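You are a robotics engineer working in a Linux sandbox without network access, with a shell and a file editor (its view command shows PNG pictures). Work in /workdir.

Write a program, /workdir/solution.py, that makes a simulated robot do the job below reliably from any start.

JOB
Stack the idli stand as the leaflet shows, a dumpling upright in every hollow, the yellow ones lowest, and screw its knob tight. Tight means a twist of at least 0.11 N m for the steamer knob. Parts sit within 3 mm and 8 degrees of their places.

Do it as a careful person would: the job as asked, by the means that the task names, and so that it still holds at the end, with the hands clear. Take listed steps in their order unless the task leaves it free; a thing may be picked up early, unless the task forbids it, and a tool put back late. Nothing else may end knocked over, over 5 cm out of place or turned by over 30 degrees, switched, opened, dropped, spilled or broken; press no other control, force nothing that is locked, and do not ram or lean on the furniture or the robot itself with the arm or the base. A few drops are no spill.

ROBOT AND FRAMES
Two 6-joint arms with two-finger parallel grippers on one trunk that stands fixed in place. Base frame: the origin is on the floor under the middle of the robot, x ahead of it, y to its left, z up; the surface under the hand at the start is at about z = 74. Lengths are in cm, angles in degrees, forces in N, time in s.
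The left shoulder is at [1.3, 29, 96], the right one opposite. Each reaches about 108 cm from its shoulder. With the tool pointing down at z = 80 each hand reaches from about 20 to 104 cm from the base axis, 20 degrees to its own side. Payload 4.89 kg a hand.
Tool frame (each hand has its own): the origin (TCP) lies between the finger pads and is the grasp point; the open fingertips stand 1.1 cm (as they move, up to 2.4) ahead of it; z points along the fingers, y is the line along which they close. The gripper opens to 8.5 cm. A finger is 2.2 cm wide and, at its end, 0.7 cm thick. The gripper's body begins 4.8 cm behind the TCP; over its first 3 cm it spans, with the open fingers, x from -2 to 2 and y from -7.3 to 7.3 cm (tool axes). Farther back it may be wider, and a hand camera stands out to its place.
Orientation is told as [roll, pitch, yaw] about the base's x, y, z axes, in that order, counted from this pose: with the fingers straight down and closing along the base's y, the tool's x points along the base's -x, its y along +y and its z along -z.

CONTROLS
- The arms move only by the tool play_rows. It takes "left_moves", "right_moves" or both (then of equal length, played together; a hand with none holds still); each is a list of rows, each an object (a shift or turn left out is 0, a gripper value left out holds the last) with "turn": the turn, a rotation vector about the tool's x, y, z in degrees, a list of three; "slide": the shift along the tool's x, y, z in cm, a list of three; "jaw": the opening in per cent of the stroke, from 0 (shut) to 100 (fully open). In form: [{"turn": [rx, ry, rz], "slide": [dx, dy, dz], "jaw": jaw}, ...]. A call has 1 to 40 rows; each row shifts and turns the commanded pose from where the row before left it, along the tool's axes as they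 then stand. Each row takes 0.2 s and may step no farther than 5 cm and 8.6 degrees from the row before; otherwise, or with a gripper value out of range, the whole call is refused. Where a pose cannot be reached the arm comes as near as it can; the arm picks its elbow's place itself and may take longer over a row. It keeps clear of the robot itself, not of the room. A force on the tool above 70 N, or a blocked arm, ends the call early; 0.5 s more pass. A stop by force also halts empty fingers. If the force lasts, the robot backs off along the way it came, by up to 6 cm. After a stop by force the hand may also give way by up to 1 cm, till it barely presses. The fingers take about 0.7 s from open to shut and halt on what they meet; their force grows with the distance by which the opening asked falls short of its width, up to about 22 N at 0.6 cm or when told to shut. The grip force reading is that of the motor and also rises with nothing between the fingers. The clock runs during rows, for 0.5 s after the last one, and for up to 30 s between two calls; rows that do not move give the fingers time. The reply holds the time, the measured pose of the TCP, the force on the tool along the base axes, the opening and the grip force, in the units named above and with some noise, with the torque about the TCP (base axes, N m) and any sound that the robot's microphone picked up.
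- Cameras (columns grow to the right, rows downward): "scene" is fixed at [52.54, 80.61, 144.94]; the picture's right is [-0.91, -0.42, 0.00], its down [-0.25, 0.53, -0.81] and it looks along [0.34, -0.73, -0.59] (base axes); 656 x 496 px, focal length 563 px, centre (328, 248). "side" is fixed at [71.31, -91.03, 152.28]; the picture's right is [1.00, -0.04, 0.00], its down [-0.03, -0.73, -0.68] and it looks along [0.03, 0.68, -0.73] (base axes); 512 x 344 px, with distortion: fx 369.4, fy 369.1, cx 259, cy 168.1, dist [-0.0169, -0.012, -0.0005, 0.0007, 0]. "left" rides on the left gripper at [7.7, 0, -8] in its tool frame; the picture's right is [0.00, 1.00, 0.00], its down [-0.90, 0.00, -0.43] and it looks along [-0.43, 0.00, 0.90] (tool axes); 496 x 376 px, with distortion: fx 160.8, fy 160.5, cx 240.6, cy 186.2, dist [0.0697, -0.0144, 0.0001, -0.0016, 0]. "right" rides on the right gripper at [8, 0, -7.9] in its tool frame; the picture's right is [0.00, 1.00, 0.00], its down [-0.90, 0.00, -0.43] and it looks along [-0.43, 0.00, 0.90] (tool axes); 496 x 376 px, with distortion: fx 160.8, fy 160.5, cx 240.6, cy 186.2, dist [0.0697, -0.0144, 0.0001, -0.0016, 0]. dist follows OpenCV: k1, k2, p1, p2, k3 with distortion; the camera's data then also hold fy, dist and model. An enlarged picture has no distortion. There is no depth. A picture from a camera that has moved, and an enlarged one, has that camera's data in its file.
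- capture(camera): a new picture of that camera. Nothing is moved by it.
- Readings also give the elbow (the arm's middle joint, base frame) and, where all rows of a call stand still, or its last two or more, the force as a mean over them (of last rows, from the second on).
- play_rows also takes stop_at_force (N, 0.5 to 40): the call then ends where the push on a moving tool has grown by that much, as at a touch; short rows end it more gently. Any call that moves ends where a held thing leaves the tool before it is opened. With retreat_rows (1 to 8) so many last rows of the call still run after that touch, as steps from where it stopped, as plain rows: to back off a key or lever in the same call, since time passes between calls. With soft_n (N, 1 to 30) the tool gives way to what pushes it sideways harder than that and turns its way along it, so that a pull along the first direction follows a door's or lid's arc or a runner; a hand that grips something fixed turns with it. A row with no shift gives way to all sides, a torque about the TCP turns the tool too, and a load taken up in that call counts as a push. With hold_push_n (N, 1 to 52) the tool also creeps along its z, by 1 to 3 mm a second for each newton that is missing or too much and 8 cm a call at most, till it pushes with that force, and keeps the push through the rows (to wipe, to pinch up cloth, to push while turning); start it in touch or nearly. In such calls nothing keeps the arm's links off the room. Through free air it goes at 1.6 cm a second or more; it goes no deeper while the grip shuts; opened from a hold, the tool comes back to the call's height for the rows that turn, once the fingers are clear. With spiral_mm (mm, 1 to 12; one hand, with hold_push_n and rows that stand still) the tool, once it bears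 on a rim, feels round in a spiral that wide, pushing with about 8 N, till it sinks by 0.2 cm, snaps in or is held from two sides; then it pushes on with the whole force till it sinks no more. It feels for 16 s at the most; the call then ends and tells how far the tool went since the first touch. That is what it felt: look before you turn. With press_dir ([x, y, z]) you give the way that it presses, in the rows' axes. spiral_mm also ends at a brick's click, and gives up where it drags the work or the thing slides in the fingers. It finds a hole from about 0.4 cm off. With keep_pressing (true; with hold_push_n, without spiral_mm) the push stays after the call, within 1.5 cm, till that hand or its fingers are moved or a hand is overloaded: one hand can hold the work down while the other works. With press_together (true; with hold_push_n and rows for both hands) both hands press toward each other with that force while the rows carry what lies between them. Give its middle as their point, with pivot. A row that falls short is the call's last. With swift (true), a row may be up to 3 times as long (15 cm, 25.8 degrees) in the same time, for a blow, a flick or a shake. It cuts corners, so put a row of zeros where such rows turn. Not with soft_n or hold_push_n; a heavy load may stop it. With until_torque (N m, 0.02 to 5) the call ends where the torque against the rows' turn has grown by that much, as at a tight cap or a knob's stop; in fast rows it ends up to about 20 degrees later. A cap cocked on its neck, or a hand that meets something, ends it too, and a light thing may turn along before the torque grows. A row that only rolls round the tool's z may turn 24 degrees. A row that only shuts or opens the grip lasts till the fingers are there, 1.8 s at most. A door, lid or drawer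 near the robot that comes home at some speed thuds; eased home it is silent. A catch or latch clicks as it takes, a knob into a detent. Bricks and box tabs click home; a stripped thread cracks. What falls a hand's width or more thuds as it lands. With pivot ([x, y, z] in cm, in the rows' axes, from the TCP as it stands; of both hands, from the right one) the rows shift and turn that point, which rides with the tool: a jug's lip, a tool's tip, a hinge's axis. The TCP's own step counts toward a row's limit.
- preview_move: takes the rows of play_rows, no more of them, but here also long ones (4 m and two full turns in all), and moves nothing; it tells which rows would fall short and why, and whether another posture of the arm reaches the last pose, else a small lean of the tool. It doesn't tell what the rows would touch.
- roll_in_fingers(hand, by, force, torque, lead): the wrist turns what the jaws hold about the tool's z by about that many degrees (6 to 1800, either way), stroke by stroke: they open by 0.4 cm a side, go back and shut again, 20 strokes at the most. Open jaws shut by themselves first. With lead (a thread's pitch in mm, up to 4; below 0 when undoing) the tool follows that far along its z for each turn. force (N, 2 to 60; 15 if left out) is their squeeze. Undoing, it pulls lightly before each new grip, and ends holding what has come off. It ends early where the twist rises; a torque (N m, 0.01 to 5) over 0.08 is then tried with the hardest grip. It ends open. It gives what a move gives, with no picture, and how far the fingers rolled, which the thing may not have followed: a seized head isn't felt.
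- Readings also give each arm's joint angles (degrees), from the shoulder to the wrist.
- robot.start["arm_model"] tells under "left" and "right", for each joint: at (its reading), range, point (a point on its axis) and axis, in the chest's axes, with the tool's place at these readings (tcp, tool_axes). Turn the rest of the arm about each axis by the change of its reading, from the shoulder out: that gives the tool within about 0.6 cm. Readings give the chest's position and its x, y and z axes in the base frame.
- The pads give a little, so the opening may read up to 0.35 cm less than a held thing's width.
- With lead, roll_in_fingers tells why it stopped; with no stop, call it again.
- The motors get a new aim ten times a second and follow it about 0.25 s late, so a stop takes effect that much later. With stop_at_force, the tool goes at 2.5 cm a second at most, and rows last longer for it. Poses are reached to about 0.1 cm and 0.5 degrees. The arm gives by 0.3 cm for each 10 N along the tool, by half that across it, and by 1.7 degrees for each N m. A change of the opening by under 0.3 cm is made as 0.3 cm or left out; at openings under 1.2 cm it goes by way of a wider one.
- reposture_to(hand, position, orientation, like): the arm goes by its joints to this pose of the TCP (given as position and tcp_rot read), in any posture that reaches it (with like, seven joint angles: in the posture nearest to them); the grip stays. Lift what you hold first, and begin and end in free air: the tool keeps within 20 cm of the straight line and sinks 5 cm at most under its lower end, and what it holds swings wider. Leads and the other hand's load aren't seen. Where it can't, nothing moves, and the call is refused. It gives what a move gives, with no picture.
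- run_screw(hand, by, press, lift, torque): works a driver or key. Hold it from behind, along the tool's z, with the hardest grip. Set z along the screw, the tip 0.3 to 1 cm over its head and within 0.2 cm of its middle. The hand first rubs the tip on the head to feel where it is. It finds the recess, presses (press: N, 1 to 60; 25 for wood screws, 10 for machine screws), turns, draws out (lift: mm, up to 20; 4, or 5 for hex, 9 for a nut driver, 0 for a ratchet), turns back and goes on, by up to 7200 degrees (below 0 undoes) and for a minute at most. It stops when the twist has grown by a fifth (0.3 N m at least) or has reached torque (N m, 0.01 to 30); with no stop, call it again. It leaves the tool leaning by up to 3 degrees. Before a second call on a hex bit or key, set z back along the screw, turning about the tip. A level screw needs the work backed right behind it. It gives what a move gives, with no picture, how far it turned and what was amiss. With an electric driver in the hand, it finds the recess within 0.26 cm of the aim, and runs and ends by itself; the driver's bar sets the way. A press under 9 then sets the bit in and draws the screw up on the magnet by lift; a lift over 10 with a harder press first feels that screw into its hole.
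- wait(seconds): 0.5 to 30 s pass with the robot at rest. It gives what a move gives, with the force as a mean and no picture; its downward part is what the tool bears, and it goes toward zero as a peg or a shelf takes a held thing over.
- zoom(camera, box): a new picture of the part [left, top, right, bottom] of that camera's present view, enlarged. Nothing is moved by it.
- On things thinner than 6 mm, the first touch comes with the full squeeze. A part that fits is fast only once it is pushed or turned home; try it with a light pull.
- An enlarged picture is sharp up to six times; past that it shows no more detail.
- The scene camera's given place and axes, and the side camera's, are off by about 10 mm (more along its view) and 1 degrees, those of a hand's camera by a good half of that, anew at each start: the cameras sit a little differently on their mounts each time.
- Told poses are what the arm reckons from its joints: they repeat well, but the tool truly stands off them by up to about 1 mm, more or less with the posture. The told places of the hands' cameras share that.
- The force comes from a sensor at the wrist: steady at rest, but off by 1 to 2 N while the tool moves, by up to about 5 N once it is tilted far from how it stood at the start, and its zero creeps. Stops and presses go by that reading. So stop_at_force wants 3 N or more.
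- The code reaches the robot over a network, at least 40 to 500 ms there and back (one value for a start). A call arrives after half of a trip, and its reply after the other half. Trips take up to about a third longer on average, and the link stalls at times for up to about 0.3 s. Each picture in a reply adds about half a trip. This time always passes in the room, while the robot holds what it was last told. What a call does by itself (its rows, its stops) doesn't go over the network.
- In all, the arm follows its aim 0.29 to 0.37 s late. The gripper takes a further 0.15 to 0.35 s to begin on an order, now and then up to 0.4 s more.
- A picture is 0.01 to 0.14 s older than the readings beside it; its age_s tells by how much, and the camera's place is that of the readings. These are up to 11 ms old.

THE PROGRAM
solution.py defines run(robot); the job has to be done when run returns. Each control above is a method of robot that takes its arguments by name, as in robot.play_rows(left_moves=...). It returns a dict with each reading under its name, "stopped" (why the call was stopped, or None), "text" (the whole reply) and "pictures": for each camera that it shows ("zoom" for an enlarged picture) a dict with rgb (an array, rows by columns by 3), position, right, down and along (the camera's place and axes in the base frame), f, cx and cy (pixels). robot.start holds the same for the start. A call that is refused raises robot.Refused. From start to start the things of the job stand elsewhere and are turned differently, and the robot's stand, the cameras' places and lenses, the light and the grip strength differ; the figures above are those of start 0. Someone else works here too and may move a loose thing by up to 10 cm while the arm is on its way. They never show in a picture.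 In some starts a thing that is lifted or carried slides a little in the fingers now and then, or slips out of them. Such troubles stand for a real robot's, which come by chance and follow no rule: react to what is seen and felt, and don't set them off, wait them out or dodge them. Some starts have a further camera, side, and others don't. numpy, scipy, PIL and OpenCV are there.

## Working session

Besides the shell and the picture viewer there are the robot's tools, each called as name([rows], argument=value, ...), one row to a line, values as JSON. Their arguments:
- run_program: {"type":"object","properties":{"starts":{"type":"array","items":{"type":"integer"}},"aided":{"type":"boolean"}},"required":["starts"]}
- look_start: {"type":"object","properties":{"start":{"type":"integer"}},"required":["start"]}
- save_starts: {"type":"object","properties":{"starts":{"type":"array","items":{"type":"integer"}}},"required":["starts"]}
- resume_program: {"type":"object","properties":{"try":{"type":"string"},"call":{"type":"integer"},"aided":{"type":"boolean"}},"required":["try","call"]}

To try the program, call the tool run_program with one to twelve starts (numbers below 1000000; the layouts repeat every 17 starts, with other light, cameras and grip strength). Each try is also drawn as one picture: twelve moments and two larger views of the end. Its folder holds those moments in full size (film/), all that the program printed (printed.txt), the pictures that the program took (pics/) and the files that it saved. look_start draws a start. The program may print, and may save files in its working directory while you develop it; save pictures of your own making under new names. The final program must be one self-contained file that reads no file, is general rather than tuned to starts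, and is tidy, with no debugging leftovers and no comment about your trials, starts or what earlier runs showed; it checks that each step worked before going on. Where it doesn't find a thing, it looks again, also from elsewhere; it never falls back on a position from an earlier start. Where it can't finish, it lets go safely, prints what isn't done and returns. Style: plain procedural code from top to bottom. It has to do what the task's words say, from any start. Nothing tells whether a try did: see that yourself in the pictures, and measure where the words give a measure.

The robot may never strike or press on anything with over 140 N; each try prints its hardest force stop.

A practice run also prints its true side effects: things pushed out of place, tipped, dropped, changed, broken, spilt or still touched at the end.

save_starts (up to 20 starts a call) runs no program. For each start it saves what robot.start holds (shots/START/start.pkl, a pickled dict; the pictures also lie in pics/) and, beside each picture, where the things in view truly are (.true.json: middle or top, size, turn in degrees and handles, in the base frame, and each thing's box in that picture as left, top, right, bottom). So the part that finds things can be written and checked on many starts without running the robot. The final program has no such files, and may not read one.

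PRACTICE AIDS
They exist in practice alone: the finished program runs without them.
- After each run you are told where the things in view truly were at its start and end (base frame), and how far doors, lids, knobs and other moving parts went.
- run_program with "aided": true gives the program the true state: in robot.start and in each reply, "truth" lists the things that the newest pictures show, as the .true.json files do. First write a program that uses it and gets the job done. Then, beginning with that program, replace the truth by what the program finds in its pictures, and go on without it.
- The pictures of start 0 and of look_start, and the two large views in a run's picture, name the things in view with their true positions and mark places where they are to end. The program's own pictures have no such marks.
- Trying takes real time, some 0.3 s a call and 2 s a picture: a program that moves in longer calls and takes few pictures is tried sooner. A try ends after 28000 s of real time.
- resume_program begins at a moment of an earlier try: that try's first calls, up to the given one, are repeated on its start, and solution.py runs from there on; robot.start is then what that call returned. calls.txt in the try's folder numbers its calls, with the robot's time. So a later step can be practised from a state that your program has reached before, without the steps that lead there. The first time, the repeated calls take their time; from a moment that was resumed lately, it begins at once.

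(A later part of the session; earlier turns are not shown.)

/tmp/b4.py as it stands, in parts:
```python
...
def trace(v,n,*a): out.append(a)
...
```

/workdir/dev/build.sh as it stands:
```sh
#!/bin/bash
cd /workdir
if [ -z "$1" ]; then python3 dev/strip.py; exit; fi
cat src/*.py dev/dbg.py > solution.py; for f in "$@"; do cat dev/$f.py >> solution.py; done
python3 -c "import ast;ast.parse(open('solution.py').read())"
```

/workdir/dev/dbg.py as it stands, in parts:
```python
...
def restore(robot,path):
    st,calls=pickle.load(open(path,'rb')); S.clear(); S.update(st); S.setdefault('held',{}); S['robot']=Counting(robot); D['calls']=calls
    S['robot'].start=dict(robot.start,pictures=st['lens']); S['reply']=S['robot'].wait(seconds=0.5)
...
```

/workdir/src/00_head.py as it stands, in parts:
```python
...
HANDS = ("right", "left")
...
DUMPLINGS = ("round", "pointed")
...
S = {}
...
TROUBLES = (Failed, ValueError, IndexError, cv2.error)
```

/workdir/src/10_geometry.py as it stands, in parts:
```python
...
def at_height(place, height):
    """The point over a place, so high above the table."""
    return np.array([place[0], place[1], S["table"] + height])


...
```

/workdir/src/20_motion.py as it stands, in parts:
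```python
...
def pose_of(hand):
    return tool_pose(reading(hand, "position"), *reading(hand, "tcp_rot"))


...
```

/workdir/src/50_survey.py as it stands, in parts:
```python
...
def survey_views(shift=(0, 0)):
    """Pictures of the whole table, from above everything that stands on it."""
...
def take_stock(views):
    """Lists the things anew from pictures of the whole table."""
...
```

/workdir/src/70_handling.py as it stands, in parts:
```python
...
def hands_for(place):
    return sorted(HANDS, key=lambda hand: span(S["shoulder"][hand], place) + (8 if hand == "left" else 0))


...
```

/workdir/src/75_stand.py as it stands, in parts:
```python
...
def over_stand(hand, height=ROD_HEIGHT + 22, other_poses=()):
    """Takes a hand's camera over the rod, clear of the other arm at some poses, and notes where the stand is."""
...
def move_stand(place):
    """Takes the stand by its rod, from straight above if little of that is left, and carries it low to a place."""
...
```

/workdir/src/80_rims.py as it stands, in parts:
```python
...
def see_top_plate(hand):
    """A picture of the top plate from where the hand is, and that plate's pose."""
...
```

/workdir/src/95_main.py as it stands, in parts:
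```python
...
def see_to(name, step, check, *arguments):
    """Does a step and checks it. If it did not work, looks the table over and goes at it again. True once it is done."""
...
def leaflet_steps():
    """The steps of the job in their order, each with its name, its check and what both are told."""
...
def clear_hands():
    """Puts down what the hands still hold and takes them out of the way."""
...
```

```bash
cd /workdir; cat src/00_head.py src/70_handling.py; cat dev/t10.py; cat src/95_main.py
```

```text
"""Stacks the idli stand: spacers, plates and dumplings in the leaflet's order, then the knob.

Lengths are in cm and angles in degrees. A pose is a 4 x 4 matrix in the base frame.
"""
import itertools

import cv2
import numpy as np
from scipy import ndimage
from scipy.optimize import least_squares
from scipy.spatial.transform import Rotation

HANDS = ("right", "left")
UP = np.array([0.0, 0.0, 1.0])

# The arms.
UPPER_ARM, FOREARM, WRIST_SIDE, WRIST_LINK, TOOL_LENGTH = 42.5, 39.2, 13.4, 10.0, 24.2
FULL_REACH = 81.2
WRIST_TURN = 168.0
STROKE = 8.5
FINGERS_DOWN = np.diag([-1.0, 1.0, -1.0, 1.0])

# The parts.
FOOT_RADIUS, BOSS_HEIGHT, ROD_RADIUS, TIP_RADIUS, ROD_HEIGHT = 6.6, 1.2, 0.3, 0.18, 15.85
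SPACER_RADIUS, BORE_RADIUS = 1.0, 0.35
SPACER_HEIGHT = {"short": 2.0, "long": 4.4}
PLATE_RADIUS, DECK_HEIGHT, DECK_THICKNESS, RIM_HEIGHT = 9.15, 1.5, 0.3, 0.9
HOLLOW_OFFSET, HOLLOW_RADIUS, HOLLOW_DEPTH = 5.2, 3.1, 1.2
STEAM_HOLES = np.array([[r * np.cos(np.radians(a + b)), r * np.sin(np.radians(a + b)), 0.0]
                        for a in (0, 90, 180, 270) for r, b in ((2.4, 0), (6.6, 0), (7.7, 6), (7.7, -6))])
PLEATS, PLEAT_RADIUS, FOLDS_OVER_WAIST = 11, 1.7, 1.5
TOP_DECK, BOARD_HEIGHT, LEAFLET_HEIGHT, LEAFLET_SLOPE = 12.9, 1.0, 32.0, 0.25
PROFILES = {"round": [[(0, 0), (1.04, 0), (1.55, 0.39), (1.8, 1.09), (1.75, 1.79), (1.4, 2.5), (0.79, 2.91), (0, 3.03)]],
            "pointed": [[(0, 0), (1.1, 0), (1.54, 0.42), (1.74, 1.14), (1.59, 1.95), (0.27, 3.52), (0, 3.69)]],
            "short": [[(0, 0), (1.0, 0), (1.0, 2.0), (0, 2.0)]],
            "long": [[(0, 0), (1.0, 0), (1.0, 4.4), (0, 4.4)]],
            "knob": [[(0, 0), (0.88, 0), (0.88, 1.4), (0, 1.4)],
                     [(0, 0.8), (0.88, 0.8), (1.46, 1.39), (1.46, 2.29), (1.19, 2.63), (0, 2.63)]]}

# How high above its base each small thing is gripped, how wide it is there, and where that point lies in the tool.
WAIST = {"round": 1.35, "pointed": 1.3, "short": 1.45, "long": 3.3, "knob": 1.85}
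WIDTH = {"round": 3.6, "pointed": 3.5, "short": 2.0, "long": 2.0, "knob": 2.9}
GRIP_POINT = {"round": (-0.4, 0, 1.45), "pointed": (-0.45, 0, 1.5), "short": (0, 0, 1.7), "long": (0, 0, 1.4),
              "knob": (0, 0, 1.7)}
RESTING = {"short": (0, 90), "long": (0, 90), "knob": (0, 67, 90, 180)}
DUMPLINGS = ("round", "pointed")
NAMES = {"round": "yellow dumpling", "pointed": "white dumpling", "short": "short spacer", "long": "long spacer", "knob": "knob",
         "plate": "plate"}
LAYERS = ("round", "pointed", "pointed")
SOFT_GRIP, RELEASE_HEIGHT, UPRIGHT = 3.46, 0.6, 8.0
FINAL_TWIST, LEAD = 0.2, 1.0

# With the tool leaning this far, its camera looks straight down on what the fingers hold.
LEAN = 40.0
PITCHES = np.arange(-45, 51, 5)
RIM_LEAN, RIM_GRIP_HEIGHT = 25.0, 0.3
TRAVEL_HEIGHT = 23.0
CELL = 0.25
OVEREXPOSED = 250

# All that the program has found out about the robot and the table in this run.
S = {}


class Failed(Exception):
    """A step did not work."""


# A picture that shows nothing of what was looked for may also leave a fit without data.
TROUBLES = (Failed, ValueError, IndexError, cv2.error)


# ---------------------------------------------------------------- picking up and putting down

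def hands_for(place):
    return sorted(HANDS, key=lambda hand: span(S["shoulder"][hand], place) + (8 if hand == "left" else 0))


def room_for(hand, pose, opening, skip):
    """The clearance at a pose and on the way down to it; below zero if it is out of reach or the stand hides the thing."""
    if not (reachable(hand, pose) and reachable(hand, shifted(pose, 6 * UP))):
        return -9.0
    if isinstance(skip, dict) and "shape" in skip and behind_stand((pose @ mount_of(hand))[:3, 3] + 3.5 * UP, skip["at"], 0.8):
        return -9.0
    room = clearance(hand, pose, opening, skip)
    if room > 0:
        way = glide(hand, drawn_in(hand, raised(pose)), shifted(pose, 6 * UP)) + [shifted(pose, 3 * UP)]
        room = min([room] + [clearance(hand, step, opening, skip) for step in way])
    return room


def best_pose(hand, poses, opening, skip, enough=1.0, least=0.25):
    """Of some poses, one with room round it that stretches the arm and turns the wrist little. Or None."""
    def effort(pose):
        stretch, twist, _, _ = posture(hand, pose)
        return abs(twist - posture(hand, S["aim"][hand])[1]) + 12 * max(0, stretch - 74) + 2 * max(0, abs(twist) - 145)

    best, most = None, least
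    for pose in sorted((pose for pose in poses if reachable(hand, pose)), key=effort):
        room = room_for(hand, pose, opening, skip)
        if room >= enough:
            return pose
        if room > most + 0.1 * (best is not None):
            best, most = pose, room
    return best


def all_round(place, pitch, point, first=0.0):
    return [tool_pose(place, 0, pitch, first + turn, point) for turn in range(0, 360, 10)]


def drop_from_list(thing):
    S["things"] = [other for other in S["things"] if other is not thing]


def listed(*kinds):
    return [thing for thing in S["things"] if thing["kind"] in kinds]


def kind_of(shape):
    return "spacer" if shape in SPACER_HEIGHT else shape


def find(shape):
    """A loose thing that may have a shape, just seen from above, and the hand that saw it.

    Those nearest the stand come first. Spacers and the knob are easily taken for each other when they lie on their sides.
    """
    kinds = ("spacer", "knob", "stray") if shape in RESTING else (shape,)
    for shift in ((0, 0), (-6, 9), (5, -9), None):
        for _ in range(6):
            things = [thing for thing in listed(*kinds) if thing.get("shape", shape) == shape]
            if not things:
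                break
            thing = min(things, key=lambda thing: span(thing["at"], S["foot"]["at"]) + 200 * thing.get("misses", 0)
                        + 300 * (thing["kind"] != kind_of(shape)))
            hand = hands_for(thing["at"])[0]
            scan(hand, thing["at"], 22 if shape == "plate" else 16)
            if any(thing is other for other in S["things"]):
                thing["misses"] = thing.get("misses", 0) + 1
                return thing, hand
        if shift is not None:
            take_stock(survey_views(shift))
            for way in range(0, 360, 45) if S["tiers"] and shape != "plate" and not listed(*kinds) else ():
                place = S["foot"]["at"] + (PLATE_RADIUS + 2) * heading(way)
                scan(hands_for(place)[0], place, 12)
    raise Failed("no %s was found" % NAMES[shape])


def free_spots(hand, margin):
    """Bare places on the table, those first that are near a hand and handy for both."""
    spots = np.array([at_height((x, y), 0.5) for x in range(50, 110, 2) for y in range(-70, 60, 2)])
    inner = np.all([charted(S["top"], spots + (margin + 2) * heading(a)) for a in range(0, 360, 45)], axis=0)
    room = np.minimum(gaps(spots), board_gap(spots) + 1.0)
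    stand, own, other, way = (np.linalg.norm((spots - place)[:, :2], axis=1) for place in (
        S.get("home", S["foot"]["at"]), S["shoulder"][hand], S["shoulder"][other_hand(hand)], S["aim"][hand][:3, 3]))
    room = np.minimum(room, stand - PLATE_RADIUS - 1)
    cost = np.abs(own - 70) + 2 * np.maximum(other - 77, 0) + 0.3 * way - 3 * np.minimum(room, margin + 4)
    cost += 2 * np.maximum(24 - stand, 0) * bool(S["tiers"])
    return [at_height(spots[i], 0) for i in np.argsort(cost) if inner[i] and room[i] > margin]


def lift(hand, height, step=2.5):
    move(hand, [shifted(S["aim"][hand], height * UP)], step)


def touch_free(hand, pose, force=6.0):
    """A short, slow move on which nothing should be touched."""
    if follow(hand, [pose], 1.0, stop_at_force=force):
        raise Failed("the %s hand met something: %s" % (hand, S["reply"]["stopped"]))
    follow(hand, [pose])
    if np.linalg.norm(pose_of(hand)[:3, 3] - pose[:3, 3]) > 0.6:
        raise Failed("the %s hand does not get to its place" % hand)


def tilt_of(axis):
    return np.degrees(np.arccos(np.clip(axis[2], -1, 1)))


def depth_below(shape, axis):
    """How far a thing's lowest point lies below its middle."""
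    across, up = np.vstack(PROFILES[shape]).T
    return (across * np.hypot(axis[0], axis[1]) - (up - WAIST[shape]) * axis[2]).max()


def length_of(shape):
    return np.vstack(PROFILES[shape])[:, 1].max()


def side_views(hand, thing, count, rise):
    """Pictures of a thing from different sides, where little else is in the way or behind it."""
    middle, home = thing["at"], bearing(S["shoulder"][hand] - thing["at"])

    def murk(choice):
        steeper, way = choice
        line = middle + np.linspace(-7, 25, 33)[:, None] * (heading(way) + (rise + steeper) * UP)
        line[:, 2] = np.maximum(line[:, 2], S["table"] + 0.5)
        near = np.maximum(2.5 - gaps(line, thing), 0)
        floor_behind = not charted(S["top"], line[:1])[0]
        return near[:7].max() + 2 * near[7:].max() + 2 * floor_behind + abs(wrap(way - home)) / 300 + 6 * steeper

    views, taken, spoilt = [], [], []
    for steeper, way in sorted(itertools.product((0, 0.3, 0.7), range(0, 360, 15)), key=murk):
        new = all(50 < abs(wrap(way - other)) < 140 for other in taken) and all(abs(wrap(way - other)) > 20 for other in spoilt)
        if len(views) < count and len(spoilt) < 4 and new:
            eye = middle + 29 * unit(heading(way) + (rise + steeper) * UP)
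            pose = viewpoint(hand, middle, eye, 3, pitches=(-40, -30, -15, 0, 15), yaws=way + np.arange(160, 201, 20))
            if pose is not None and span((pose @ mount_of(hand))[:3, 3], eye) < 4:
                travel(hand, pose, opening=STROKE)
                view = look(hand, middle, 3.4)
                if thing["kind"] in DUMPLINGS and len(outline(view, middle, thing["kind"])) < 30:
                    trace(view, "spoilt", way, steeper)
                    spoilt.append(way)
                else:
                    views.append(view)
                    taken.append(way)
    if not views:
        raise Failed("a thing cannot be seen from the side")
    return views


def top_view(hand, thing):
    out = heading(bearing(thing["at"] - S["foot"]["at"])) * (6 if span(thing["at"], S["foot"]["at"]) < 15 else 0)
    view = go_and_see(hand, thing["at"], at_height(thing["at"] + out, 26), 3.4)
    if view is None:
        raise Failed("a thing cannot be seen from above")
    return view


def spacer_top(view, top, reach):
    """The middle of a standing spacer's top near a guess, and a score up to 1."""
    return rings(view, frame(top), [BORE_RADIUS, SPACER_RADIUS - 0.02], reach, 0.02)


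def resting_poses():
    """The shapes of the spacers and the knob, each with the ways its axis may point as it rests on a level surface."""
    return [(shape, np.cos(np.radians(tilt)) * UP + np.sin(np.radians(tilt)) * heading(way))
            for shape in RESTING for tilt in RESTING[shape]
            for way in (range(0, 360 if shape == "knob" else 180, 10) if tilt % 180 else [0])]


def best_rest(views, guess):
    """Which resting pose, on the table or the board, fits a view from above and others best: score, shape, axis, middle."""
    above, bases, choices = views[0], S["table"] + np.array([0, BOARD_HEIGHT]), []
    for shape, axis in resting_poses():
        centre = guess + (WAIST[shape] - length_of(shape) / 2) * axis * [1, 1, 0]
        start = onto_plane(above, project(above, centre), (bases[0] + depth_below(shape, axis)) * UP)
        choices.append((*silhouette(above, shape, start, axis, 1.7, 0.06)[::-1], shape, axis))
    choices.sort(key=lambda choice: -choice[0] - 0.3 * (abs(choice[3][2]) > 0.99))
    fits = []
    for (_, middle, shape, axis), base in itertools.product(choices[:8], bases):
        height = (base + depth_below(shape, axis)) * UP
        middle, score = silhouette(above, shape, onto_plane(above, project(above, middle), height), axis, 0.3)
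        middle = onto_plane(above, project(above, middle), height)
        scores = [score] + [silhouette(view, shape, middle, axis, 0.3)[1] for view in views[1:]]
        fits.append((np.mean(scores), shape, axis, middle))
    trace(above, "rests", guess, sorted([(round(float(f[0]), 2), f[1], round(tilt_of(f[2])), round(f[3][2] - 74, 1)) for f in fits])[::-1][:3])
    for view in views[1:]: save_quiet(view, "rests", guess)
    return max(fits, key=lambda fit: fit[0])


def dumpling_pose(views, kind, guess):
    """The axis and the middle of a dumpling, from its outlines in a view from above and others."""
    eyes = np.array([view["camera"][:3, 3] for view in views])
    for view in views: save_quiet(view, "exam " + kind, guess)
    middle = guess
    for tries in (0, 0, 5):
        fits = [fit for fit in fit_shape(kind, views, middle, tries) if tilt_of(fit[1]) < 168]
        if not fits:
            raise Failed("a dumpling is not where it was seen")
        misfit, axis, middles = min(fits, key=lambda fit: fit[0] - 0.002 * (tilt_of(fit[1]) < UPRIGHT))
        middle = meeting(eyes, unit(middles - eyes))
    trace(None, "fit", kind, "%.3f" % misfit, tilt_of(axis), middle, middle[2] - S["table"] - depth_below(kind, axis), sorted({(round(f[0], 3), round(tilt_of(f[1]))) for f in fits if f[1] @ axis < 0.9})[:1])
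    if misfit > 0.06:
        raise Failed("a dumpling is not where it was seen")
    axis = UP if tilt_of(axis) < UPRIGHT else axis
    base = BOARD_HEIGHT if middle[2] - S["table"] - depth_below(kind, axis) > BOARD_HEIGHT / 2 else 0.0
    height = max(base + depth_below(kind, axis), 0.0 if axis is UP else middle[2] - S["table"])
    return axis, onto_plane(views[0], project(views[0], middles[0]), at_height(middle, height))


def examine(hand, thing):
    """Notes a small thing's shape, its middle and the way its axis points."""
    kind, views = thing["kind"], [top_view(hand, thing)]
    if kind in DUMPLINGS:
        views += side_views(hand, thing, 2, 0.38 if kind == "round" else 0.6)
        axis, middle = dumpling_pose(views, kind, thing["at"])
        thing.update(shape=kind, axis=axis, at=middle)
        return
    views += side_views(hand, thing, 1, 0.8)
    score, shape, axis, middle = best_rest(views, thing["at"])
    if score < 0.45:
        raise Failed("a part is not where it was seen")
    thing.update(kind=kind_of(shape), shape=shape, axis=axis, at=middle)


def sight(hand, shape, middle, axis):
    """The middle of a thing that the hand is about to grip, as its camera sees it from there."""
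    view = look(hand, middle, 3.4)
    seen, score = silhouette(view, shape, middle, axis, 0.9)
    if abs(unit(seen - view["camera"][:3, 3])[2]) > 0.7:
        seen = onto_plane(view, project(view, seen), middle)
    trace(view, "sight", shape, seen - middle, score)
    if score < 0.35:
        raise Failed("a thing is no longer where it was seen")
    return seen


def squeeze(hand, shape, narrowest):
    """Shuts the fingers on a thing. A dumpling is only just held, a trifle more firmly each time that it has slid out."""
    if shape in DUMPLINGS:
        opening = SOFT_GRIP - np.interp(S["slid"], (0, 2, 4, 5, 8), (0.0, 0.03, 0.03, 0.1, 0.16))
        set_jaw(hand, opening + 0.33)
        set_jaw(hand, opening)
        note(hand, S["robot"].wait(seconds=0.5))
    else:
        set_jaw(hand, narrowest)
    trace(None, "squeeze", S["slid"], opening_of(hand), reading(hand, "grasp_force"))


def fullness(view, shape, middle):
    """How much of a circle that fits into a dumpling has the dough's colour, where that is most near a place."""
    rgb, valid, grid = flatten(view, facing(view, middle), 2.6, 0.05)
    ticks = np.arange(-1.5, 1.51, 0.05)
    circle = (np.abs(np.hypot(ticks, ticks[:, None]) - 1.42) < 0.05).astype(np.float32)
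    dough, seen = (cv2.filter2D(mask.astype(np.float32), -1, circle / circle.sum())
                   for mask in (valid & hues(rgb)["yellow" if shape == "round" else "grey"], valid))
    return (dough / np.maximum(seen, 0.5))[np.linalg.norm(grid, axis=-1) < 0.9].max()


def dumpling_in_hand(hand):
    """Whether the camera shows a dumpling between the fingers. Notes where it lies there, and how it looks."""
    held, tool = S["held"][hand], pose_of(hand)
    middle, axis = apply(tool, held["point"]), tool[:3, :3] @ held["axis"]
    view = look(hand, middle, 3.4)
    there = fullness(view, held["shape"], middle) > (0.95 if held["shape"] == "round" else 0.83)
    if "edges" in held and held["shape"] == "pointed":
        seen, score = match_edges(view, facing(view, middle), held["edges"], 0.9, 0.04)
        there = there and score > 0.17 + 0.15 * np.linalg.norm(seen - middle)
    else:
        seen, score = silhouette(view, held["shape"], middle, axis, 0.9)
    trace(view, "held dumpling", middle, (seen - middle) @ tool[:3, :3], score, fullness(view, held["shape"], middle), there, opening_of(hand))
    if not there:
        S["slid"] += 1
        return False
    edges, grid = edge_field(view, facing(view, seen), 2.0, 0.04)
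    held.update(point=apply(np.linalg.inv(tool), seen), edges=edges * (np.linalg.norm(grid, axis=-1) < 1.95))
    return True


def holds(hand):
    """Whether a hand still has what it took."""
    shape = S["held"][hand]["shape"]
    if shape in DUMPLINGS:
        return dumpling_in_hand(hand)
    least, most = (0.15, 1.0) if shape == "plate" else np.add(S["held"][hand]["width"], (-0.5, 0.4))
    return least < opening_of(hand) < most and reading(hand, "grasp_force") > 1.0


def check_grip(hand):
    if not holds(hand):
        raise Failed("the %s hand does not hold its part" % hand)


def grasp(hand, thing, narrowest=0.0):
    """Shuts the fingers, which stand round a small thing, and notes how they hold it."""
    shape, tool = thing["shape"], pose_of(hand)
    _, pitch, yaw = angles_of(hand, tool)
    point, axis = apply(np.linalg.inv(tool), thing["at"]) * [1, 0, 1], tool[:3, :3].T @ thing["axis"]
    S["held"][hand] = {"shape": shape, "kind": thing["kind"], "point": point, "axis": axis, "width": WIDTH[shape],
                       "pitch": pitch - np.degrees(np.arctan2(thing["axis"] @ heading(yaw), thing["axis"][2]))}
    S["load"][hand] = surface(shape, np.vstack(PROFILES[shape]), point, axis)[::4]
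    drop_from_list(thing)
    squeeze(hand, shape, narrowest)


def take(hand, thing, pose, width):
    """Picks up an examined thing at a pose of the tool, where it has a width between the fingers."""
    travel(hand, shifted(pose, 3.5 * UP), opening=width + 1.7)
    seen = sight(hand, thing["shape"], thing["at"], thing["axis"])
    pose, thing["at"] = shifted(pose, seen - thing["at"]), seen
    move(hand, [shifted(pose, 2.5 * UP)])
    touch_free(hand, pose)
    grasp(hand, thing)
    S["held"][hand]["width"] = np.clip(opening_of(hand), *sorted((width, WIDTH[thing["shape"]])))
    out = heading(bearing(seen - S["foot"]["at"])) * np.clip(12.5 - span(seen, S["foot"]["at"]), 0, 1.5) * bool(S["tiers"])
    move(hand, [shifted(pose, out + 0.7 * UP), shifted(pose, out + 5.0 * UP)], 1.2)
    check_grip(hand)


def carry(hand, goal, step=2.0):
    """Brings a held thing to a pose, no higher over the things on the way than it has to go."""
    def clear(pose):
        load = apply(pose, S["load"][hand])
        below = min(gaps(load).min(), board_gap(load).min(), load[:, 2].min() - S["table"] - 1.0)
        return min(below, clearance(hand, pose, opening_of(hand))) > 1.0

    start, needs = S["aim"][hand], []
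    poses = [start] + glide(hand, start, goal, 2.0)
    for pose in poses:
        heights = np.arange(min(start[2, 3], goal[2, 3]), S["table"] + TRAVEL_HEIGHT + 1)
        needs.append(next((z for z in heights if clear(drawn_in(hand, shifted(pose, (z - pose[2, 3]) * UP)))), heights[-1]))
    needs[0], needs[-1] = start[2, 3], min(needs[-1], goal[2, 3])
    way = [drawn_in(hand, shifted(pose, (z - pose[2, 3]) * UP)) for pose, z in zip(poses, ndimage.maximum_filter1d(needs, 3))]
    trace(None, "carry", (np.array(needs) - S["table"]).round().astype(int))
    move(hand, way + [goal], step + 0.3)


def let_go(hand, opening, back):
    """Opens the fingers and draws them back by a shift."""
    set_jaw(hand, opening)
    S["held"].pop(hand, None)
    S["load"][hand] = np.zeros((0, 3))
    move(hand, [shifted(S["aim"][hand], back)], 1.5)


def put_down(hand, spots):
    """Sets a held small thing down on one of some bare places, as upright as the wrist allows.

    If it has to tip over, it does so away from the stand, where there is room for the next grip.
    """
    held = S["held"][hand]
    shape, opening = held["shape"], held["width"] + 1.2
    pitches = np.append(PITCHES, np.clip(held["pitch"], PITCHES[0], PITCHES[-1]))
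    for pitch in sorted(pitches, key=lambda pitch: abs(pitch - held["pitch"])):
        axis = tool_pose((0, 0, 0), 0, pitch, 0)[:3, :3] @ held["axis"]
        for spot in spots[:12:3] + spots[12::max(1, len(spots) // 8)]:
            middle = spot + (depth_below(shape, axis) + 0.15) * UP
            away = heading(bearing(spot - S["foot"]["at"]))
            poses = [pose for pose in all_round(middle, pitch, held["point"]) if away @ pose[:3, :3] @ held["axis"] > -0.3]
            pose = best_pose(hand, poses, opening, None, enough=0.5)
            if pose is not None:
                carry(hand, shifted(pose, 2 * UP))
                follow(hand, [pose], 0.5, stop_at_force=3.5)
                let_go(hand, opening, 5 * UP)
                S["things"].append({"kind": held["kind"], "at": at_height(spot, 1.7)})
                trace(look(hand, middle, 4), "put down", pitch, tilt_of(axis), spot)
                return S["things"][-1]
    raise Failed("there is no room to put a thing down")


def girth(shape, middle, axis, side):
    """Where to grip a thing and how wide it is there. Side is the sine of the angle by which it lies askew in the fingers."""
    if side < 0.45 or shape in DUMPLINGS:
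        return middle, WIDTH[shape]
    slant = np.array([np.sqrt(abs(1 - side ** 2)), 0.0, side])
    return middle + (length_of(shape) / 2 - WAIST[shape]) * axis, depth_below(shape, slant) + depth_below(shape, -slant)


def any_grip(thing):
    """A hand, a pose and the width to take a thing, such that the wrist can turn it as nearly upright as may be.

    Either end of a lying spacer may become its top. A thing is gripped askew only where nothing else is left.
    """
    shape, lies, choices = thing["shape"], [(thing["at"], thing["axis"])], []
    point, ground = np.array(GRIP_POINT[shape]) * [0, 0, 1], thing["at"][2] - depth_below(shape, thing["axis"])
    if shape in SPACER_HEIGHT and tilt_of(thing["axis"]) > UPRIGHT:
        lies.append((thing["at"] + (SPACER_HEIGHT[shape] - 2 * WAIST[shape]) * thing["axis"], -thing["axis"]))
    for (middle, axis), turn, pitch in itertools.product(lies, range(0, 360, 10), PITCHES):
        yaw = bearing(axis) + turn
        side = abs(axis @ heading(yaw + 90))
        last = pitch - np.degrees(np.arctan2(axis @ heading(yaw), axis[2]))
        if side < 0.77 or shape not in DUMPLINGS:
            beyond = max(0, last - PITCHES[-1], PITCHES[0] - last)
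            place, width = girth(shape, middle, axis, side)
            pose = tool_pose(place, 0, pitch, yaw, point)
            pose = shifted(pose, max(0.0, ground + 0.1 - apply(pose, hand_points(width))[:, 2].min()) * UP)
            cost = beyond + 150 * side + 200 * (side > 0.45) + (abs(pitch - 25) + abs(last - 25)) / 20
            choices.append((cost, pose, width, middle, axis))
    for _, pose, width, middle, axis in sorted(choices, key=lambda choice: choice[0]):
        thing.update(at=middle, axis=axis)
        for hand in hands_for(middle):
            if room_for(hand, pose, width + 1.7, thing) > 0.4:
                trace(None, "any grip", hand, angles_of(hand, pose), width, abs(axis @ pose[:3, 1]), tilt_of(axis))
                return hand, pose, width
    S["stuck"].append(thing["at"])
    raise Failed("there is no room to grip a %s" % NAMES[shape])


def rehouse(thing):
    """Moves an examined thing to a bare and handy place, and stands it up as far as one turn of the wrist goes."""
    hand, pose, width = any_grip(thing)
    take(hand, thing, pose, width)
    return put_down(hand, free_spots(hand, 5.0) or free_spots(hand, 3.0))


def fetch(shape, pitches, goal, skip):
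    """Picks up a thing standing upright, with a hand that can bring it to a goal. Returns that hand."""
    for _ in range(10):
        thing, hand = find(shape)
        examine(hand, thing)
        upright = tilt_of(thing["axis"]) < UPRIGHT
        if upright and thing["shape"] != shape:
            thing["misses"] = 0
            continue
        for hand, pitch in itertools.product(hands_for(thing["at"]), pitches) if upright else ():
            pose = best_pose(hand, all_round(thing["at"], pitch, GRIP_POINT[shape]), WIDTH[shape] + 1.7, thing)
            ends = all_round(goal + WAIST[shape] * UP, pitch, GRIP_POINT[shape])
            least = -0.5 if skip == "rod" else 0.05
            if pose is not None and best_pose(hand, ends, WIDTH[shape] + 0.4, skip, least=least) is not None:
                take(hand, thing, pose, WIDTH[shape])
                return hand
        rehouse(thing)["misses"] = -1
    raise Failed("no %s could be picked up" % NAMES[shape])

def run(robot):
    restore(robot,'/workdir/runs/051_start144/state_spacer_4.pkl'); S.setdefault("stuck",[])
    print(S["foot"]["at"], [(t["kind"],t["at"]) for t in S["things"]])
    for k,(r,a) in enumerate([(11.2,0),(11.2,90),(11.2,-30),(11.2,30)]):
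        try:
            S["attempt"]=1
            for _ in range(4):
                thing,hand=find("knob"); examine(hand,thing)
                if thing["shape"]=="knob": break
            hand,pose,w=any_grip(thing); take(hand,thing,pose,w)
            held=S["held"][hand]
            for h in (8,12,16,19):
                goal=best_pose(hand,all_round(at_height(S["foot"]["at"]+r*heading(a),h),30,held["point"]),4.0,None,least=0.2)
                if goal is not None: break
            carry(hand,goal); let_go(hand,4.2,3*UP)
            trace(look(hand,at_height(S["foot"]["at"]+r*heading(a),1),12),"dropped",r,a,h)
        except TROUBLES as e:
            print(k,e); trace(None,"FAILED",e); empty_hands()
        def grab():
            hand=fetch("knob",(0,),at_height(S["foot"]["at"],ROD_HEIGHT-3),"rod"); put_down(hand,free_spots(hand,5.0))
        if not see_to("grab%d"%k,grab,None): break


# ---------------------------------------------------------------- the job

def empty_hands():
    """Puts down on the table what the hands hold."""
    for hand in HANDS:
        note(hand, S["robot"].wait(seconds=0.5))
    for hand, held in list(S["held"].items()):
        if held["shape"] not in DUMPLINGS and not holds(hand):
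            trace(look(hand, pose_of(hand)[:3, 3], 30), "lost")
            let_go(hand, opening_of(hand) + 1.0, 3 * UP)
            continue
        park(other_hand(hand))
        if held["shape"] == "plate":
            put_plate_back(hand)
        else:
            put_down(hand, free_spots(hand, 5.0) or free_spots(hand, 3.0))


def see_to(name, step, check, *arguments):
    """Does a step and checks it. If it did not work, looks the table over and goes at it again. True once it is done."""
    S["slid"] = 0
    for attempt in range(12):
        S["attempt"] = attempt
        try:
            if attempt:
                empty_hands()
                if "foot" in S:
                    take_stock(survey_views())
                    trace(None, "stock", [(t["kind"][:2], t["at"][:2].round().astype(int).tolist()) for t in S["things"]])
                if step is thread_plate:
                    level_plates()
                if check is not None and check(*arguments):
                    return True
                if "foot" in S and stuck_at(S["foot"]["at"]):
                    settle_stand()
                if S["tiers"] and step is not fill_plate:
                    mend_plate()
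            step(*arguments)
            if check is None or check(*arguments):
                return True
            raise Failed("it is not as it should be")
        except (S["robot"].Refused, *TROUBLES) as trouble:
            print("%s: %s" % (name, trouble))
            trace(None, "FAILED", name, trouble, "" if isinstance(trouble, Failed) else "EXC " + __import__("traceback").format_exc()[-900:])
    return False


def leaflet_steps():
    """The steps of the job in their order, each with its name, its check and what both are told."""
    steps = [("finding the parts", get_bearings, None), ("room for the stand", settle_stand, None),
             ("spacer 1", thread_spacer, spacer_is_on, "short"), ("room for the plates", settle_stand, None)]
    for tier, kind in enumerate(LAYERS, 1):
        steps += [("plate %d" % tier, thread_plate, plate_is_on),
                  ("dumplings of plate %d" % tier, fill_plate, plate_is_full, kind),
                  ("spacer %d" % (tier + 1), thread_spacer, spacer_is_on, "long" if tier < len(LAYERS) else "short")]
    return steps + [("knob", start_knob, knob_is_on), ("tightening", tighten_knob, knob_is_tight)]


def clear_hands():
    """Puts down what the hands still hold and takes them out of the way."""
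    for _ in range(3):
        try:
            empty_hands()
            for hand in HANDS:
                park(hand)
            return
        except (S["robot"].Refused, *TROUBLES) as trouble:
            print("clearing the hands: %s" % trouble)


def run(robot):
    set_up(robot)
    steps = leaflet_steps()
    while steps and see_to(*steps[0]):
        steps.pop(0)
    clear_hands()
    if steps:
        print("Not done: " + ", ".join(step[0] for step in steps))
```

```bash
cd /workdir; cat dev/dbg.py; cat dev/sum.sh; cat dev/sub.py
```

```text
import pickle, time, os
np.set_printoptions(precision=2,suppress=True,linewidth=200,legacy='1.25')
D={'n':0,'calls':0,'log':None}
def save(view,name,**kw):
    if view is None: return
    v={k:x for k,x in view.items() if k not in('rgb','free','raw')}; v.update(kw); v['white']=S['white'][view['hand']].copy()
    v['png']=cv2.imencode('.png',view['raw'][:,:,::-1])[1]
    pickle.dump(v,open(name+'.pkl','wb'))
def fmt(a):
    if isinstance(a,(float,np.floating)): return '%.2f'%a
    if isinstance(a,tuple): return ' '.join(fmt(x) for x in a)
    return str(a)
def trace(view,name,*args):
    D['n']+=1
    save(view,'v%03d_%s'%(D['n'],name.replace(' ','_')),args=args)
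    if D['log'] is None: D['log']=open('log.txt','w')
    D['log'].write('%d c%d t%.0f %s %s\n'%(D['n'],D['calls'],S['reply'].get('time_s',0),name,fmt(args))); D['log'].flush()
def save_quiet(view,name,*args):
    D['n']+=1; save(view,'v%03d_%s'%(D['n'],name.replace(' ','_')),args=args)
class Counting:
    def __init__(s,r): s.r=r; s.start=r.start; s.Refused=r.Refused
    def __getattr__(s,n):
        f=getattr(s.r,n)
        def g(**k):
            D['calls']+=1; r=f(**k)
            if 'truth' in r: D['truth']=r['truth']
            if r.get('stopped') or 'sound' in r.get('text','').lower(): trace(None,'REPLY',n,str(r.get('stopped'))[:70],[l for l in r['text'].split('\n') if 'sound' in l.lower()],[(r.get(h+'_opening'),r.get(h+'_grasp_force'),r.get(h+'_force')) for h in HANDS])
            return r
        return g
def checkpoint(name):
    st={k:v for k,v in S.items() if k not in('robot','reply') and not isinstance(k,tuple)}
    st['lens']={h:{k:(v if k!='rgb' else v[:,:,:1]*0) for k,v in S['robot'].start['pictures'][h].items()} for h in HANDS}
    pickle.dump((st,D['calls']),open('state_%s.pkl'%name,'wb')); trace(None,'CHECKPOINT',name)
def restore(robot,path):
    st,calls=pickle.load(open(path,'rb')); S.clear(); S.update(st); S.setdefault('held',{}); S['robot']=Counting(robot); D['calls']=calls
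    S['robot'].start=dict(robot.start,pictures=st['lens']); S['reply']=S['robot'].wait(seconds=0.5)
def drift(hand):
    off=np.linalg.inv(S["aim"][hand])@pose_of(hand)
    if D.get('dl') is None: D['dl']=open('drift.txt','w')
    import sys; fr=sys._getframe(2); names=[]
    while fr and len(names)<3: names.append(fr.f_code.co_name); fr=fr.f_back
    D['dl'].write('%d %s %.2f %.2f %s %s\n'%(D['calls'],hand,np.linalg.norm(off[:3,3]),np.linalg.norm(turn_of(off)),off[:3,3],' '.join(names))); D['dl'].flush()
#!/bin/bash
# usage: sum.sh RUNPREFIX
for d in /workdir/runs/$1_*; do echo "== $(basename $d) last: $(grep CHECKPOINT $d/log.txt | tail -1 | cut -d' ' -f2,3,5)"; grep FAILED $d/log.txt | cut -c1-170 | sed 's/FAILED //'; done
def sub(f,a,b,n=1):
    import glob
    f=glob.glob('/workdir/src/%s*'%f)[0]
    s=open(f).read(); assert s.count(a)>=1,(f,a); assert n==0 or s.count(a)==n,(f,a,s.count(a)); open(f,'w').write(s.replace(a,b))
def redef(f,name,text):
    import glob,re
    f=glob.glob('/workdir/src/%s*'%f)[0]; s=open(f).read()
    m=re.search(r'^def %s\(.*?(?=^\S|\Z)'%name,s.replace('\ndef %s('%name,'\ndef %s('%name),re.S|re.M) 
    start=s.index('def %s('%name) if s.startswith('def %s('%name) else s.index('\ndef %s('%name)+1
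    m=re.search(r'\n\n\n(?=\S)',s[start:]); end=start+m.start()+1 if m else len(s)
    if text: s=s[:start]+text.strip('\n')+'\n'+s[end:]
    else: s=s[:start-2]+s[end:]
    open(f,'w').write(s)
```

```bash
cd /workdir; cat > dev/t11.py <<'EOF'

def run(robot):
    restore(robot,'/workdir/runs/051_start144/state_spacer_4.pkl'); S.setdefault("stuck",[])
    print(S["foot"]["at"], S["stack"], [(t["kind"],t["at"]) for t in S["things"]])
    for d in ([-6,3,0],[2,-5,0]):
        try:
            move_stand(at_height(S["foot"]["at"]+d,0.2)); print("moved",S["foot"]["at"])
            over_stand(hands_for(S["foot"]["at"])[0]); print("seen",S["foot"]["at"])
        except TROUBLES as e:
            print(d,e); trace(None,"FAILED",e)
    for st in leaflet_steps()[-2:]:
        print(st[0],see_to(*st))
    clear_hands()
EOF
dev/build.sh full t11; ls runs/061_start196 | head; ls runs/062_start196 | grep state; cat dev/t7.py
```

```text
calls.txt
film
film.png
pics
printed.txt
solution.py
state_d1p1.pkl
state_d1p2.pkl
state_d1p3.pkl
state_d2p1.pkl
state_d2p2.pkl
state_d2p3.pkl
state_d3p1.pkl
state_d3p2.pkl
state_d3p3.pkl
state_d4p1.pkl
state_d4p2.pkl
state_d4p3.pkl
state_finding_the_parts.pkl
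state_full1.pkl
state_full2.pkl
state_full3.pkl
state_knob.pkl
state_plate_1.pkl
state_plate_2.pkl
state_plate_3.pkl
state_room_for_the_plates.pkl
state_room_for_the_stand.pkl
state_spacer_1.pkl
state_spacer_2.pkl
state_spacer_3.pkl
state_spacer_4.pkl
state_tightening.pkl

def run(robot):
    restore(robot,'/workdir/runs/051_start144/state_spacer_4.pkl')
    steps=leaflet_steps()[-2:]
    for hand in HANDS:
        S["aim"][hand]=pose_of(hand)
        let_go(hand,opening_of(hand)+0.0 if opening_of(hand)>2 else 2.0,3*UP)
    take_stock(survey_views())
    while steps and see_to(*steps[0]): steps.pop(0)
    print('left',[s[0] for s in steps])
```

resume_program(try="051_start144", call=786)

```text
start 144: the program ran to its end; ended at 1872 s after 154 calls; force stops 0; side effects: none; picture: runs/067_start144/film.png
truly, at the start (base frame, cm): steamer foot middle [81.9, -1.8, 81.9], turned -87.0 degrees; short spacer middle [59.1, 9.9, 75.0], turned -84.0 degrees; steamer plate middle [72.0, 17.0, 75.2], turned -90.0 degrees; round dumpling middle [70.0, -26.0, 76.5], turned 34.0 degrees; round dumpling middle [66.4, -0.1, 75.5], turned 129.0 degrees; round dumpling middle [80.1, -30.6, 76.5], turned -167.0 degrees; round dumpling middle [71.3, -15.1, 75.5], turned 39.0 degrees; long spacer middle [85.8, -12.1, 76.2], turned -86.0 degrees; steamer plate middle [81.7, 42.9, 75.2], turned -43.0 degrees; pointed dumpling middle [65.2, -43.2, 76.8], turned 128.0 degrees; pointed dumpling middle [96.2, -30.7, 75.8], turned -85.0 degrees; pointed dumpling middle [91.4, -24.7, 75.8], turned -167.0 degrees; pointed dumpling middle [63.5, -15.3, 75.8], turned -32.0 degrees; long spacer middle [95.1, -2.9, 76.2], turned -179.0 degrees; steamer plate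 middle [92.0, 24.0, 75.2], turned -50.0 degrees; pointed dumpling middle [92.8, -14.9, 75.8], turned 157.0 degrees
truly, at the end (base frame, cm): steamer foot middle [77.8, -4.0, 81.9], turned -91.0 degrees; short spacer middle [77.8, -3.9, 87.9], turned -20.0 degrees; steamer plate middle [77.8, -4.0, 77.2], turned -93.0 degrees; round dumpling middle [81.2, -7.9, 77.8], turned 19.0 degrees; steamer plate middle [77.8, -4.0, 86.6], turned -4.0 degrees; pointed dumpling middle [73.8, -7.4, 87.5], turned 125.0 degrees; pointed dumpling middle [81.2, -7.9, 82.8], turned 60.0 degrees; steamer plate middle [77.7, -4.0, 81.9], turned -95.0 degrees; pointed dumpling middle [81.7, -0.7, 82.8], turned 51.0 degrees; pointed dumpling middle [81.7, -0.6, 87.5], turned -134.0 degrees; pointed dumpling middle [74.5, -0.2, 87.5], turned -125.0 degrees; pointed dumpling middle [81.2, -7.9, 87.5], turned 72.0 degrees; steamer knob middle [77.8, -4.0, 90.3], turned 139.0 degrees; leaf-lined board middle [72.4, -34.4, 74.5], turned -95.0 degrees
[81.81 -1.96 87.77] 14.900000000000002 [('foot', array([81.81, -1.96, 87.77])), ('knob', array([104.94, -13.28,  75.67]))]
moved [75.8   1.03 90.01]
seen [75.78  0.97 87.77]
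moved [77.81 -4.01 90.01]
seen [77.77 -4.09 87.77]
knob True
tightening True
```

```bash
cd /workdir; cat runs/064_*/solution.py | tail -25; cat runs/067_start144/log.txt | grep -E "rod|FAILED"
```

```text
def restore(robot,path):
    st,calls=pickle.load(open(path,'rb')); S.clear(); S.update(st); S.setdefault('held',{}); S['robot']=Counting(robot); D['calls']=calls
    S['robot'].start=dict(robot.start,pictures=st['lens']); S['reply']=S['robot'].wait(seconds=0.5)
def drift(hand):
    off=np.linalg.inv(S["aim"][hand])@pose_of(hand)
    if D.get('dl') is None: D['dl']=open('drift.txt','w')
    import sys; fr=sys._getframe(2); names=[]
    while fr and len(names)<3: names.append(fr.f_code.co_name); fr=fr.f_back
    D['dl'].write('%d %s %.2f %.2f %s %s\n'%(D['calls'],hand,np.linalg.norm(off[:3,3]),np.linalg.norm(turn_of(off)),off[:3,3],' '.join(names))); D['dl'].flush()

_see_to=see_to; _set_up=set_up
def see_to(name,*a):
    ok=_see_to(name,*a)
    if ok: checkpoint(name.replace("dumplings of plate ","full").replace(' ','_'))
    return ok
def set_up(robot): _set_up(Counting(robot))

def run(robot):
    restore(robot,'/workdir/runs/062_start196/state_full2.pkl'); S.setdefault("stuck",[])
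    for hand in HANDS: S["aim"][hand]=pose_of(hand)
    over_stand("right"); see_top_plate("right")
    take_stock(survey_views()); trace(None,"stock",[(t["kind"][:2],t["at"].round(1)[:2]) for t in S["things"] if t["kind"] not in DUMPLINGS])
    steps=leaflet_steps(); steps=steps[[s[0] for s in steps].index("spacer 3"):][:1]
    while steps and see_to(*steps[0]): steps.pop(0)
    print(steps)
8 c785 t1444 rod grip 0.55 24.8 [-0.8  0.7  0.4]
9 c787 t1448 rod carried 0.55 24.5 [ -0.3   0.6 -14.5]
16 c801 t1466 rod grip 0.55 24.5 [0.  1.3 0.3]
17 c803 t1470 rod carried 0.55 25.2 [ -1.2   1.6 -11.9]
```

```bash
cd /workdir; cat > dev/t12.py <<'EOF'

def run(robot):
    restore(robot,'/workdir/runs/062_start196/state_full2.pkl'); S.setdefault("stuck",[])
    for hand in HANDS: S["aim"][hand]=pose_of(hand)
    over_stand("right"); see_top_plate("right")
    take_stock(survey_views()); trace(None,"stock",[(t["kind"][:2],t["at"].round(1)[:2]) for t in S["things"] if t["kind"] not in DUMPLINGS])
    steps=leaflet_steps(); steps=steps[[s[0] for s in steps].index("spacer 3"):][:1]
    while steps and see_to(*steps[0]): steps.pop(0)
    print(steps)
EOF
dev/build.sh full t12
```

```text
(no output)
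```

resume_program(try="061_start196", call=616)

```text
start 196: the program ran to its end; ended at 1583 s after 129 calls; force stops 0; side effects: none; picture: runs/068_start196/film.png
truly, at the start (base frame, cm): steamer foot middle [72.4, -12.2, 81.9], turned -83.0 degrees; short spacer middle [62.3, -2.5, 75.0], turned -16.0 degrees; steamer plate middle [72.0, 12.0, 75.2], turned -90.0 degrees; round dumpling middle [99.5, -26.6, 75.5], turned -15.0 degrees; round dumpling middle [81.1, -40.0, 76.5], turned 163.0 degrees; round dumpling middle [98.7, -2.6, 75.5], turned 64.0 degrees; round dumpling middle [89.9, -0.2, 75.5], turned 133.0 degrees; long spacer middle [60.3, -14.5, 76.2], turned -84.0 degrees; steamer plate middle [78.5, 38.1, 75.2], turned -67.0 degrees; pointed dumpling middle [85.0, -17.1, 75.8], turned -52.0 degrees; pointed dumpling middle [68.3, -55.6, 75.8], turned -49.0 degrees; pointed dumpling middle [61.9, -40.1, 76.8], turned -15.0 degrees; pointed dumpling middle [71.1, -46.3, 76.8], turned -35.0 degrees; long spacer middle [100.9, -13.8, 76.2], turned -106.0 degrees; steamer plate middle [92.0, 19.0, 75.2], turned -50.0 degrees; pointed dumpling middle [95.5, -32.7, 75.8], turned 6.0 degrees
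truly, at the end (base frame, cm): steamer foot middle [71.7, -11.6, 81.9], turned -84.0 degrees; steamer plate middle [71.7, -11.6, 77.2], turned -91.0 degrees; round dumpling middle [75.3, -15.3, 77.8], turned -175.0 degrees; round dumpling middle [68.1, -7.8, 77.8], turned -169.0 degrees; round dumpling middle [75.4, -7.9, 77.8], turned -28.0 degrees; long spacer middle [71.7, -11.7, 84.4], turned -124.0 degrees; steamer plate middle [78.5, 38.1, 75.2], turned -67.0 degrees; pointed dumpling middle [75.5, -8.0, 82.8], turned 6.0 degrees; pointed dumpling middle [68.3, -55.6, 75.8], turned -49.0 degrees; pointed dumpling middle [68.1, -7.8, 82.8], turned 125.0 degrees; pointed dumpling middle [71.1, -46.3, 76.8], turned -35.0 degrees; steamer plate middle [71.7, -11.6, 81.9], turned -92.0 degrees; pointed dumpling middle [75.2, -15.4, 82.8], turned -155.0 degrees; pointed dumpling middle [87.7, -51.2, 75.8], turned 52.0 degrees; pointed dumpling middle [110.7, -42.5, 75.8], turned 11.0 degrees; pointed dumpling middle [68.0, -15.1, 82.8], turned 179.0 degrees
[]
```

```bash
cd /workdir; cut -c1-220 runs/068_start196/log.txt | grep -vE " over | stand " | head -60; dev/build.sh; wc solution.py
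```

```text
3 c474 t1289 top plate 0.75 [ 0.01  0.04 -0.05] -2.02 0.22
4 c496 t1335 stock [('fo', array([ 71.7, -11.5])), ('pl', array([78.8, 38. ])), ('kn', array([ 93.5, -18.6])), ('st', array([60.3, -9.2])), ('st', array([77.2, -1. ]))]
5 c504 t1354 rests [77.55 -0.41 75.67] [(0.82, 'short', 90, 1.0), (0.8, 'short', 90, 1.0), (0.62, 'short', 90, 1.0)]
7 c504 t1354 any grip right [ -0.  45. 110.] 2.00 0.00 90.00
8 c506 t1364 sight short [0.   0.02 0.  ] 0.79
9 c510 t1371 squeeze 0 1.84 40.8
10 c511 t1373 carry [8 5 6 6 6 6 6 6 6 6 6 6 6 6 6 6 6 6 6 6 7 8 9 8 7 5 5]
11 c516 t1386 put down -45.00 0.46 [66.   12.   73.97]
12 c523 t1405 rests [65.9  11.95 75.67] [(0.87, 'short', 0, 1.4), (0.61, 'short', 90, 1.0), (0.55, 'short', 0, 2.4)]
14 c530 t1423 rests [ 93.49 -18.56  75.67] [(0.74, 'knob', 0, 1.8), (0.57, 'knob', 180, 1.7), (0.55, 'knob', 180, 0.7)]
16 c558 t1483 rests [ 60.92 -10.93  75.67] [(0.9, 'long', 90, 1.0), (0.58, 'long', 90, 1.0), (0.53, 'long', 90, 2.0)]
18 c558 t1483 any grip right [  0.  45. 160.] 4.66 0.77 90.00
19 c560 t1492 sight long [0.01 0.02 0.  ] 0.92
20 c564 t1499 squeeze 0 1.84 40.4
21 c565 t1502 carry [ 7 12 13 13 13 13 13 13 14 14 14 13 13  9  8  6  6  6  6  6  6  6  6  6  6  5  5]
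22 c567 t1509 REPLY play_rows stopped in row 5 (right hand): the force on the tool changed by as muc [] [(1.84, 40.6, [0.3, -1.6, 1.2]), (8.51, 0.1, [1.1, -0.3, -0.6])]
23 c570 t1515 put down -45.00 49.64 [76.   12.   73.97]
24 c577 t1534 rests [76.15 12.02 75.67] [(0.82, 'long', 0, 3.3), (0.63, 'long', 0, 4.3), (0.53, 'short', 0, 2.4)]
26 c579 t1541 sight long [-0.03 -0.05  0.  ] 0.91
27 c583 t1548 squeeze 0 1.96 40.4
28 c584 t1550 carry [ 9  9  9  9  9  9 12 12 15 15 16 17 18 21 21 18]
30 c587 t1556 tip [-0.1  -0.11  0.  ] 0.57
31 c588 t1556 spacer held [0.58 0.6  0.59 0.5  0.4 ] [-0.08  0.06  0.  ]
35 c599 t1582 spacer on 0.57 0.46
36 c599 t1582 CHECKPOINT spacer_3
unused top: []
unused in take_stock ['old']
2342 lines; long: []
  2342  14442 113183 solution.py
```

```bash
cd /workdir; cp solution.py /tmp/clean_069.py; rm -rf /tmp/src_bak_069; cp -r src /tmp/src_bak_069; grep -nE "trace|save_quiet|checkpoint|pickle|open\(" solution.py
```

```text
(no output)
```

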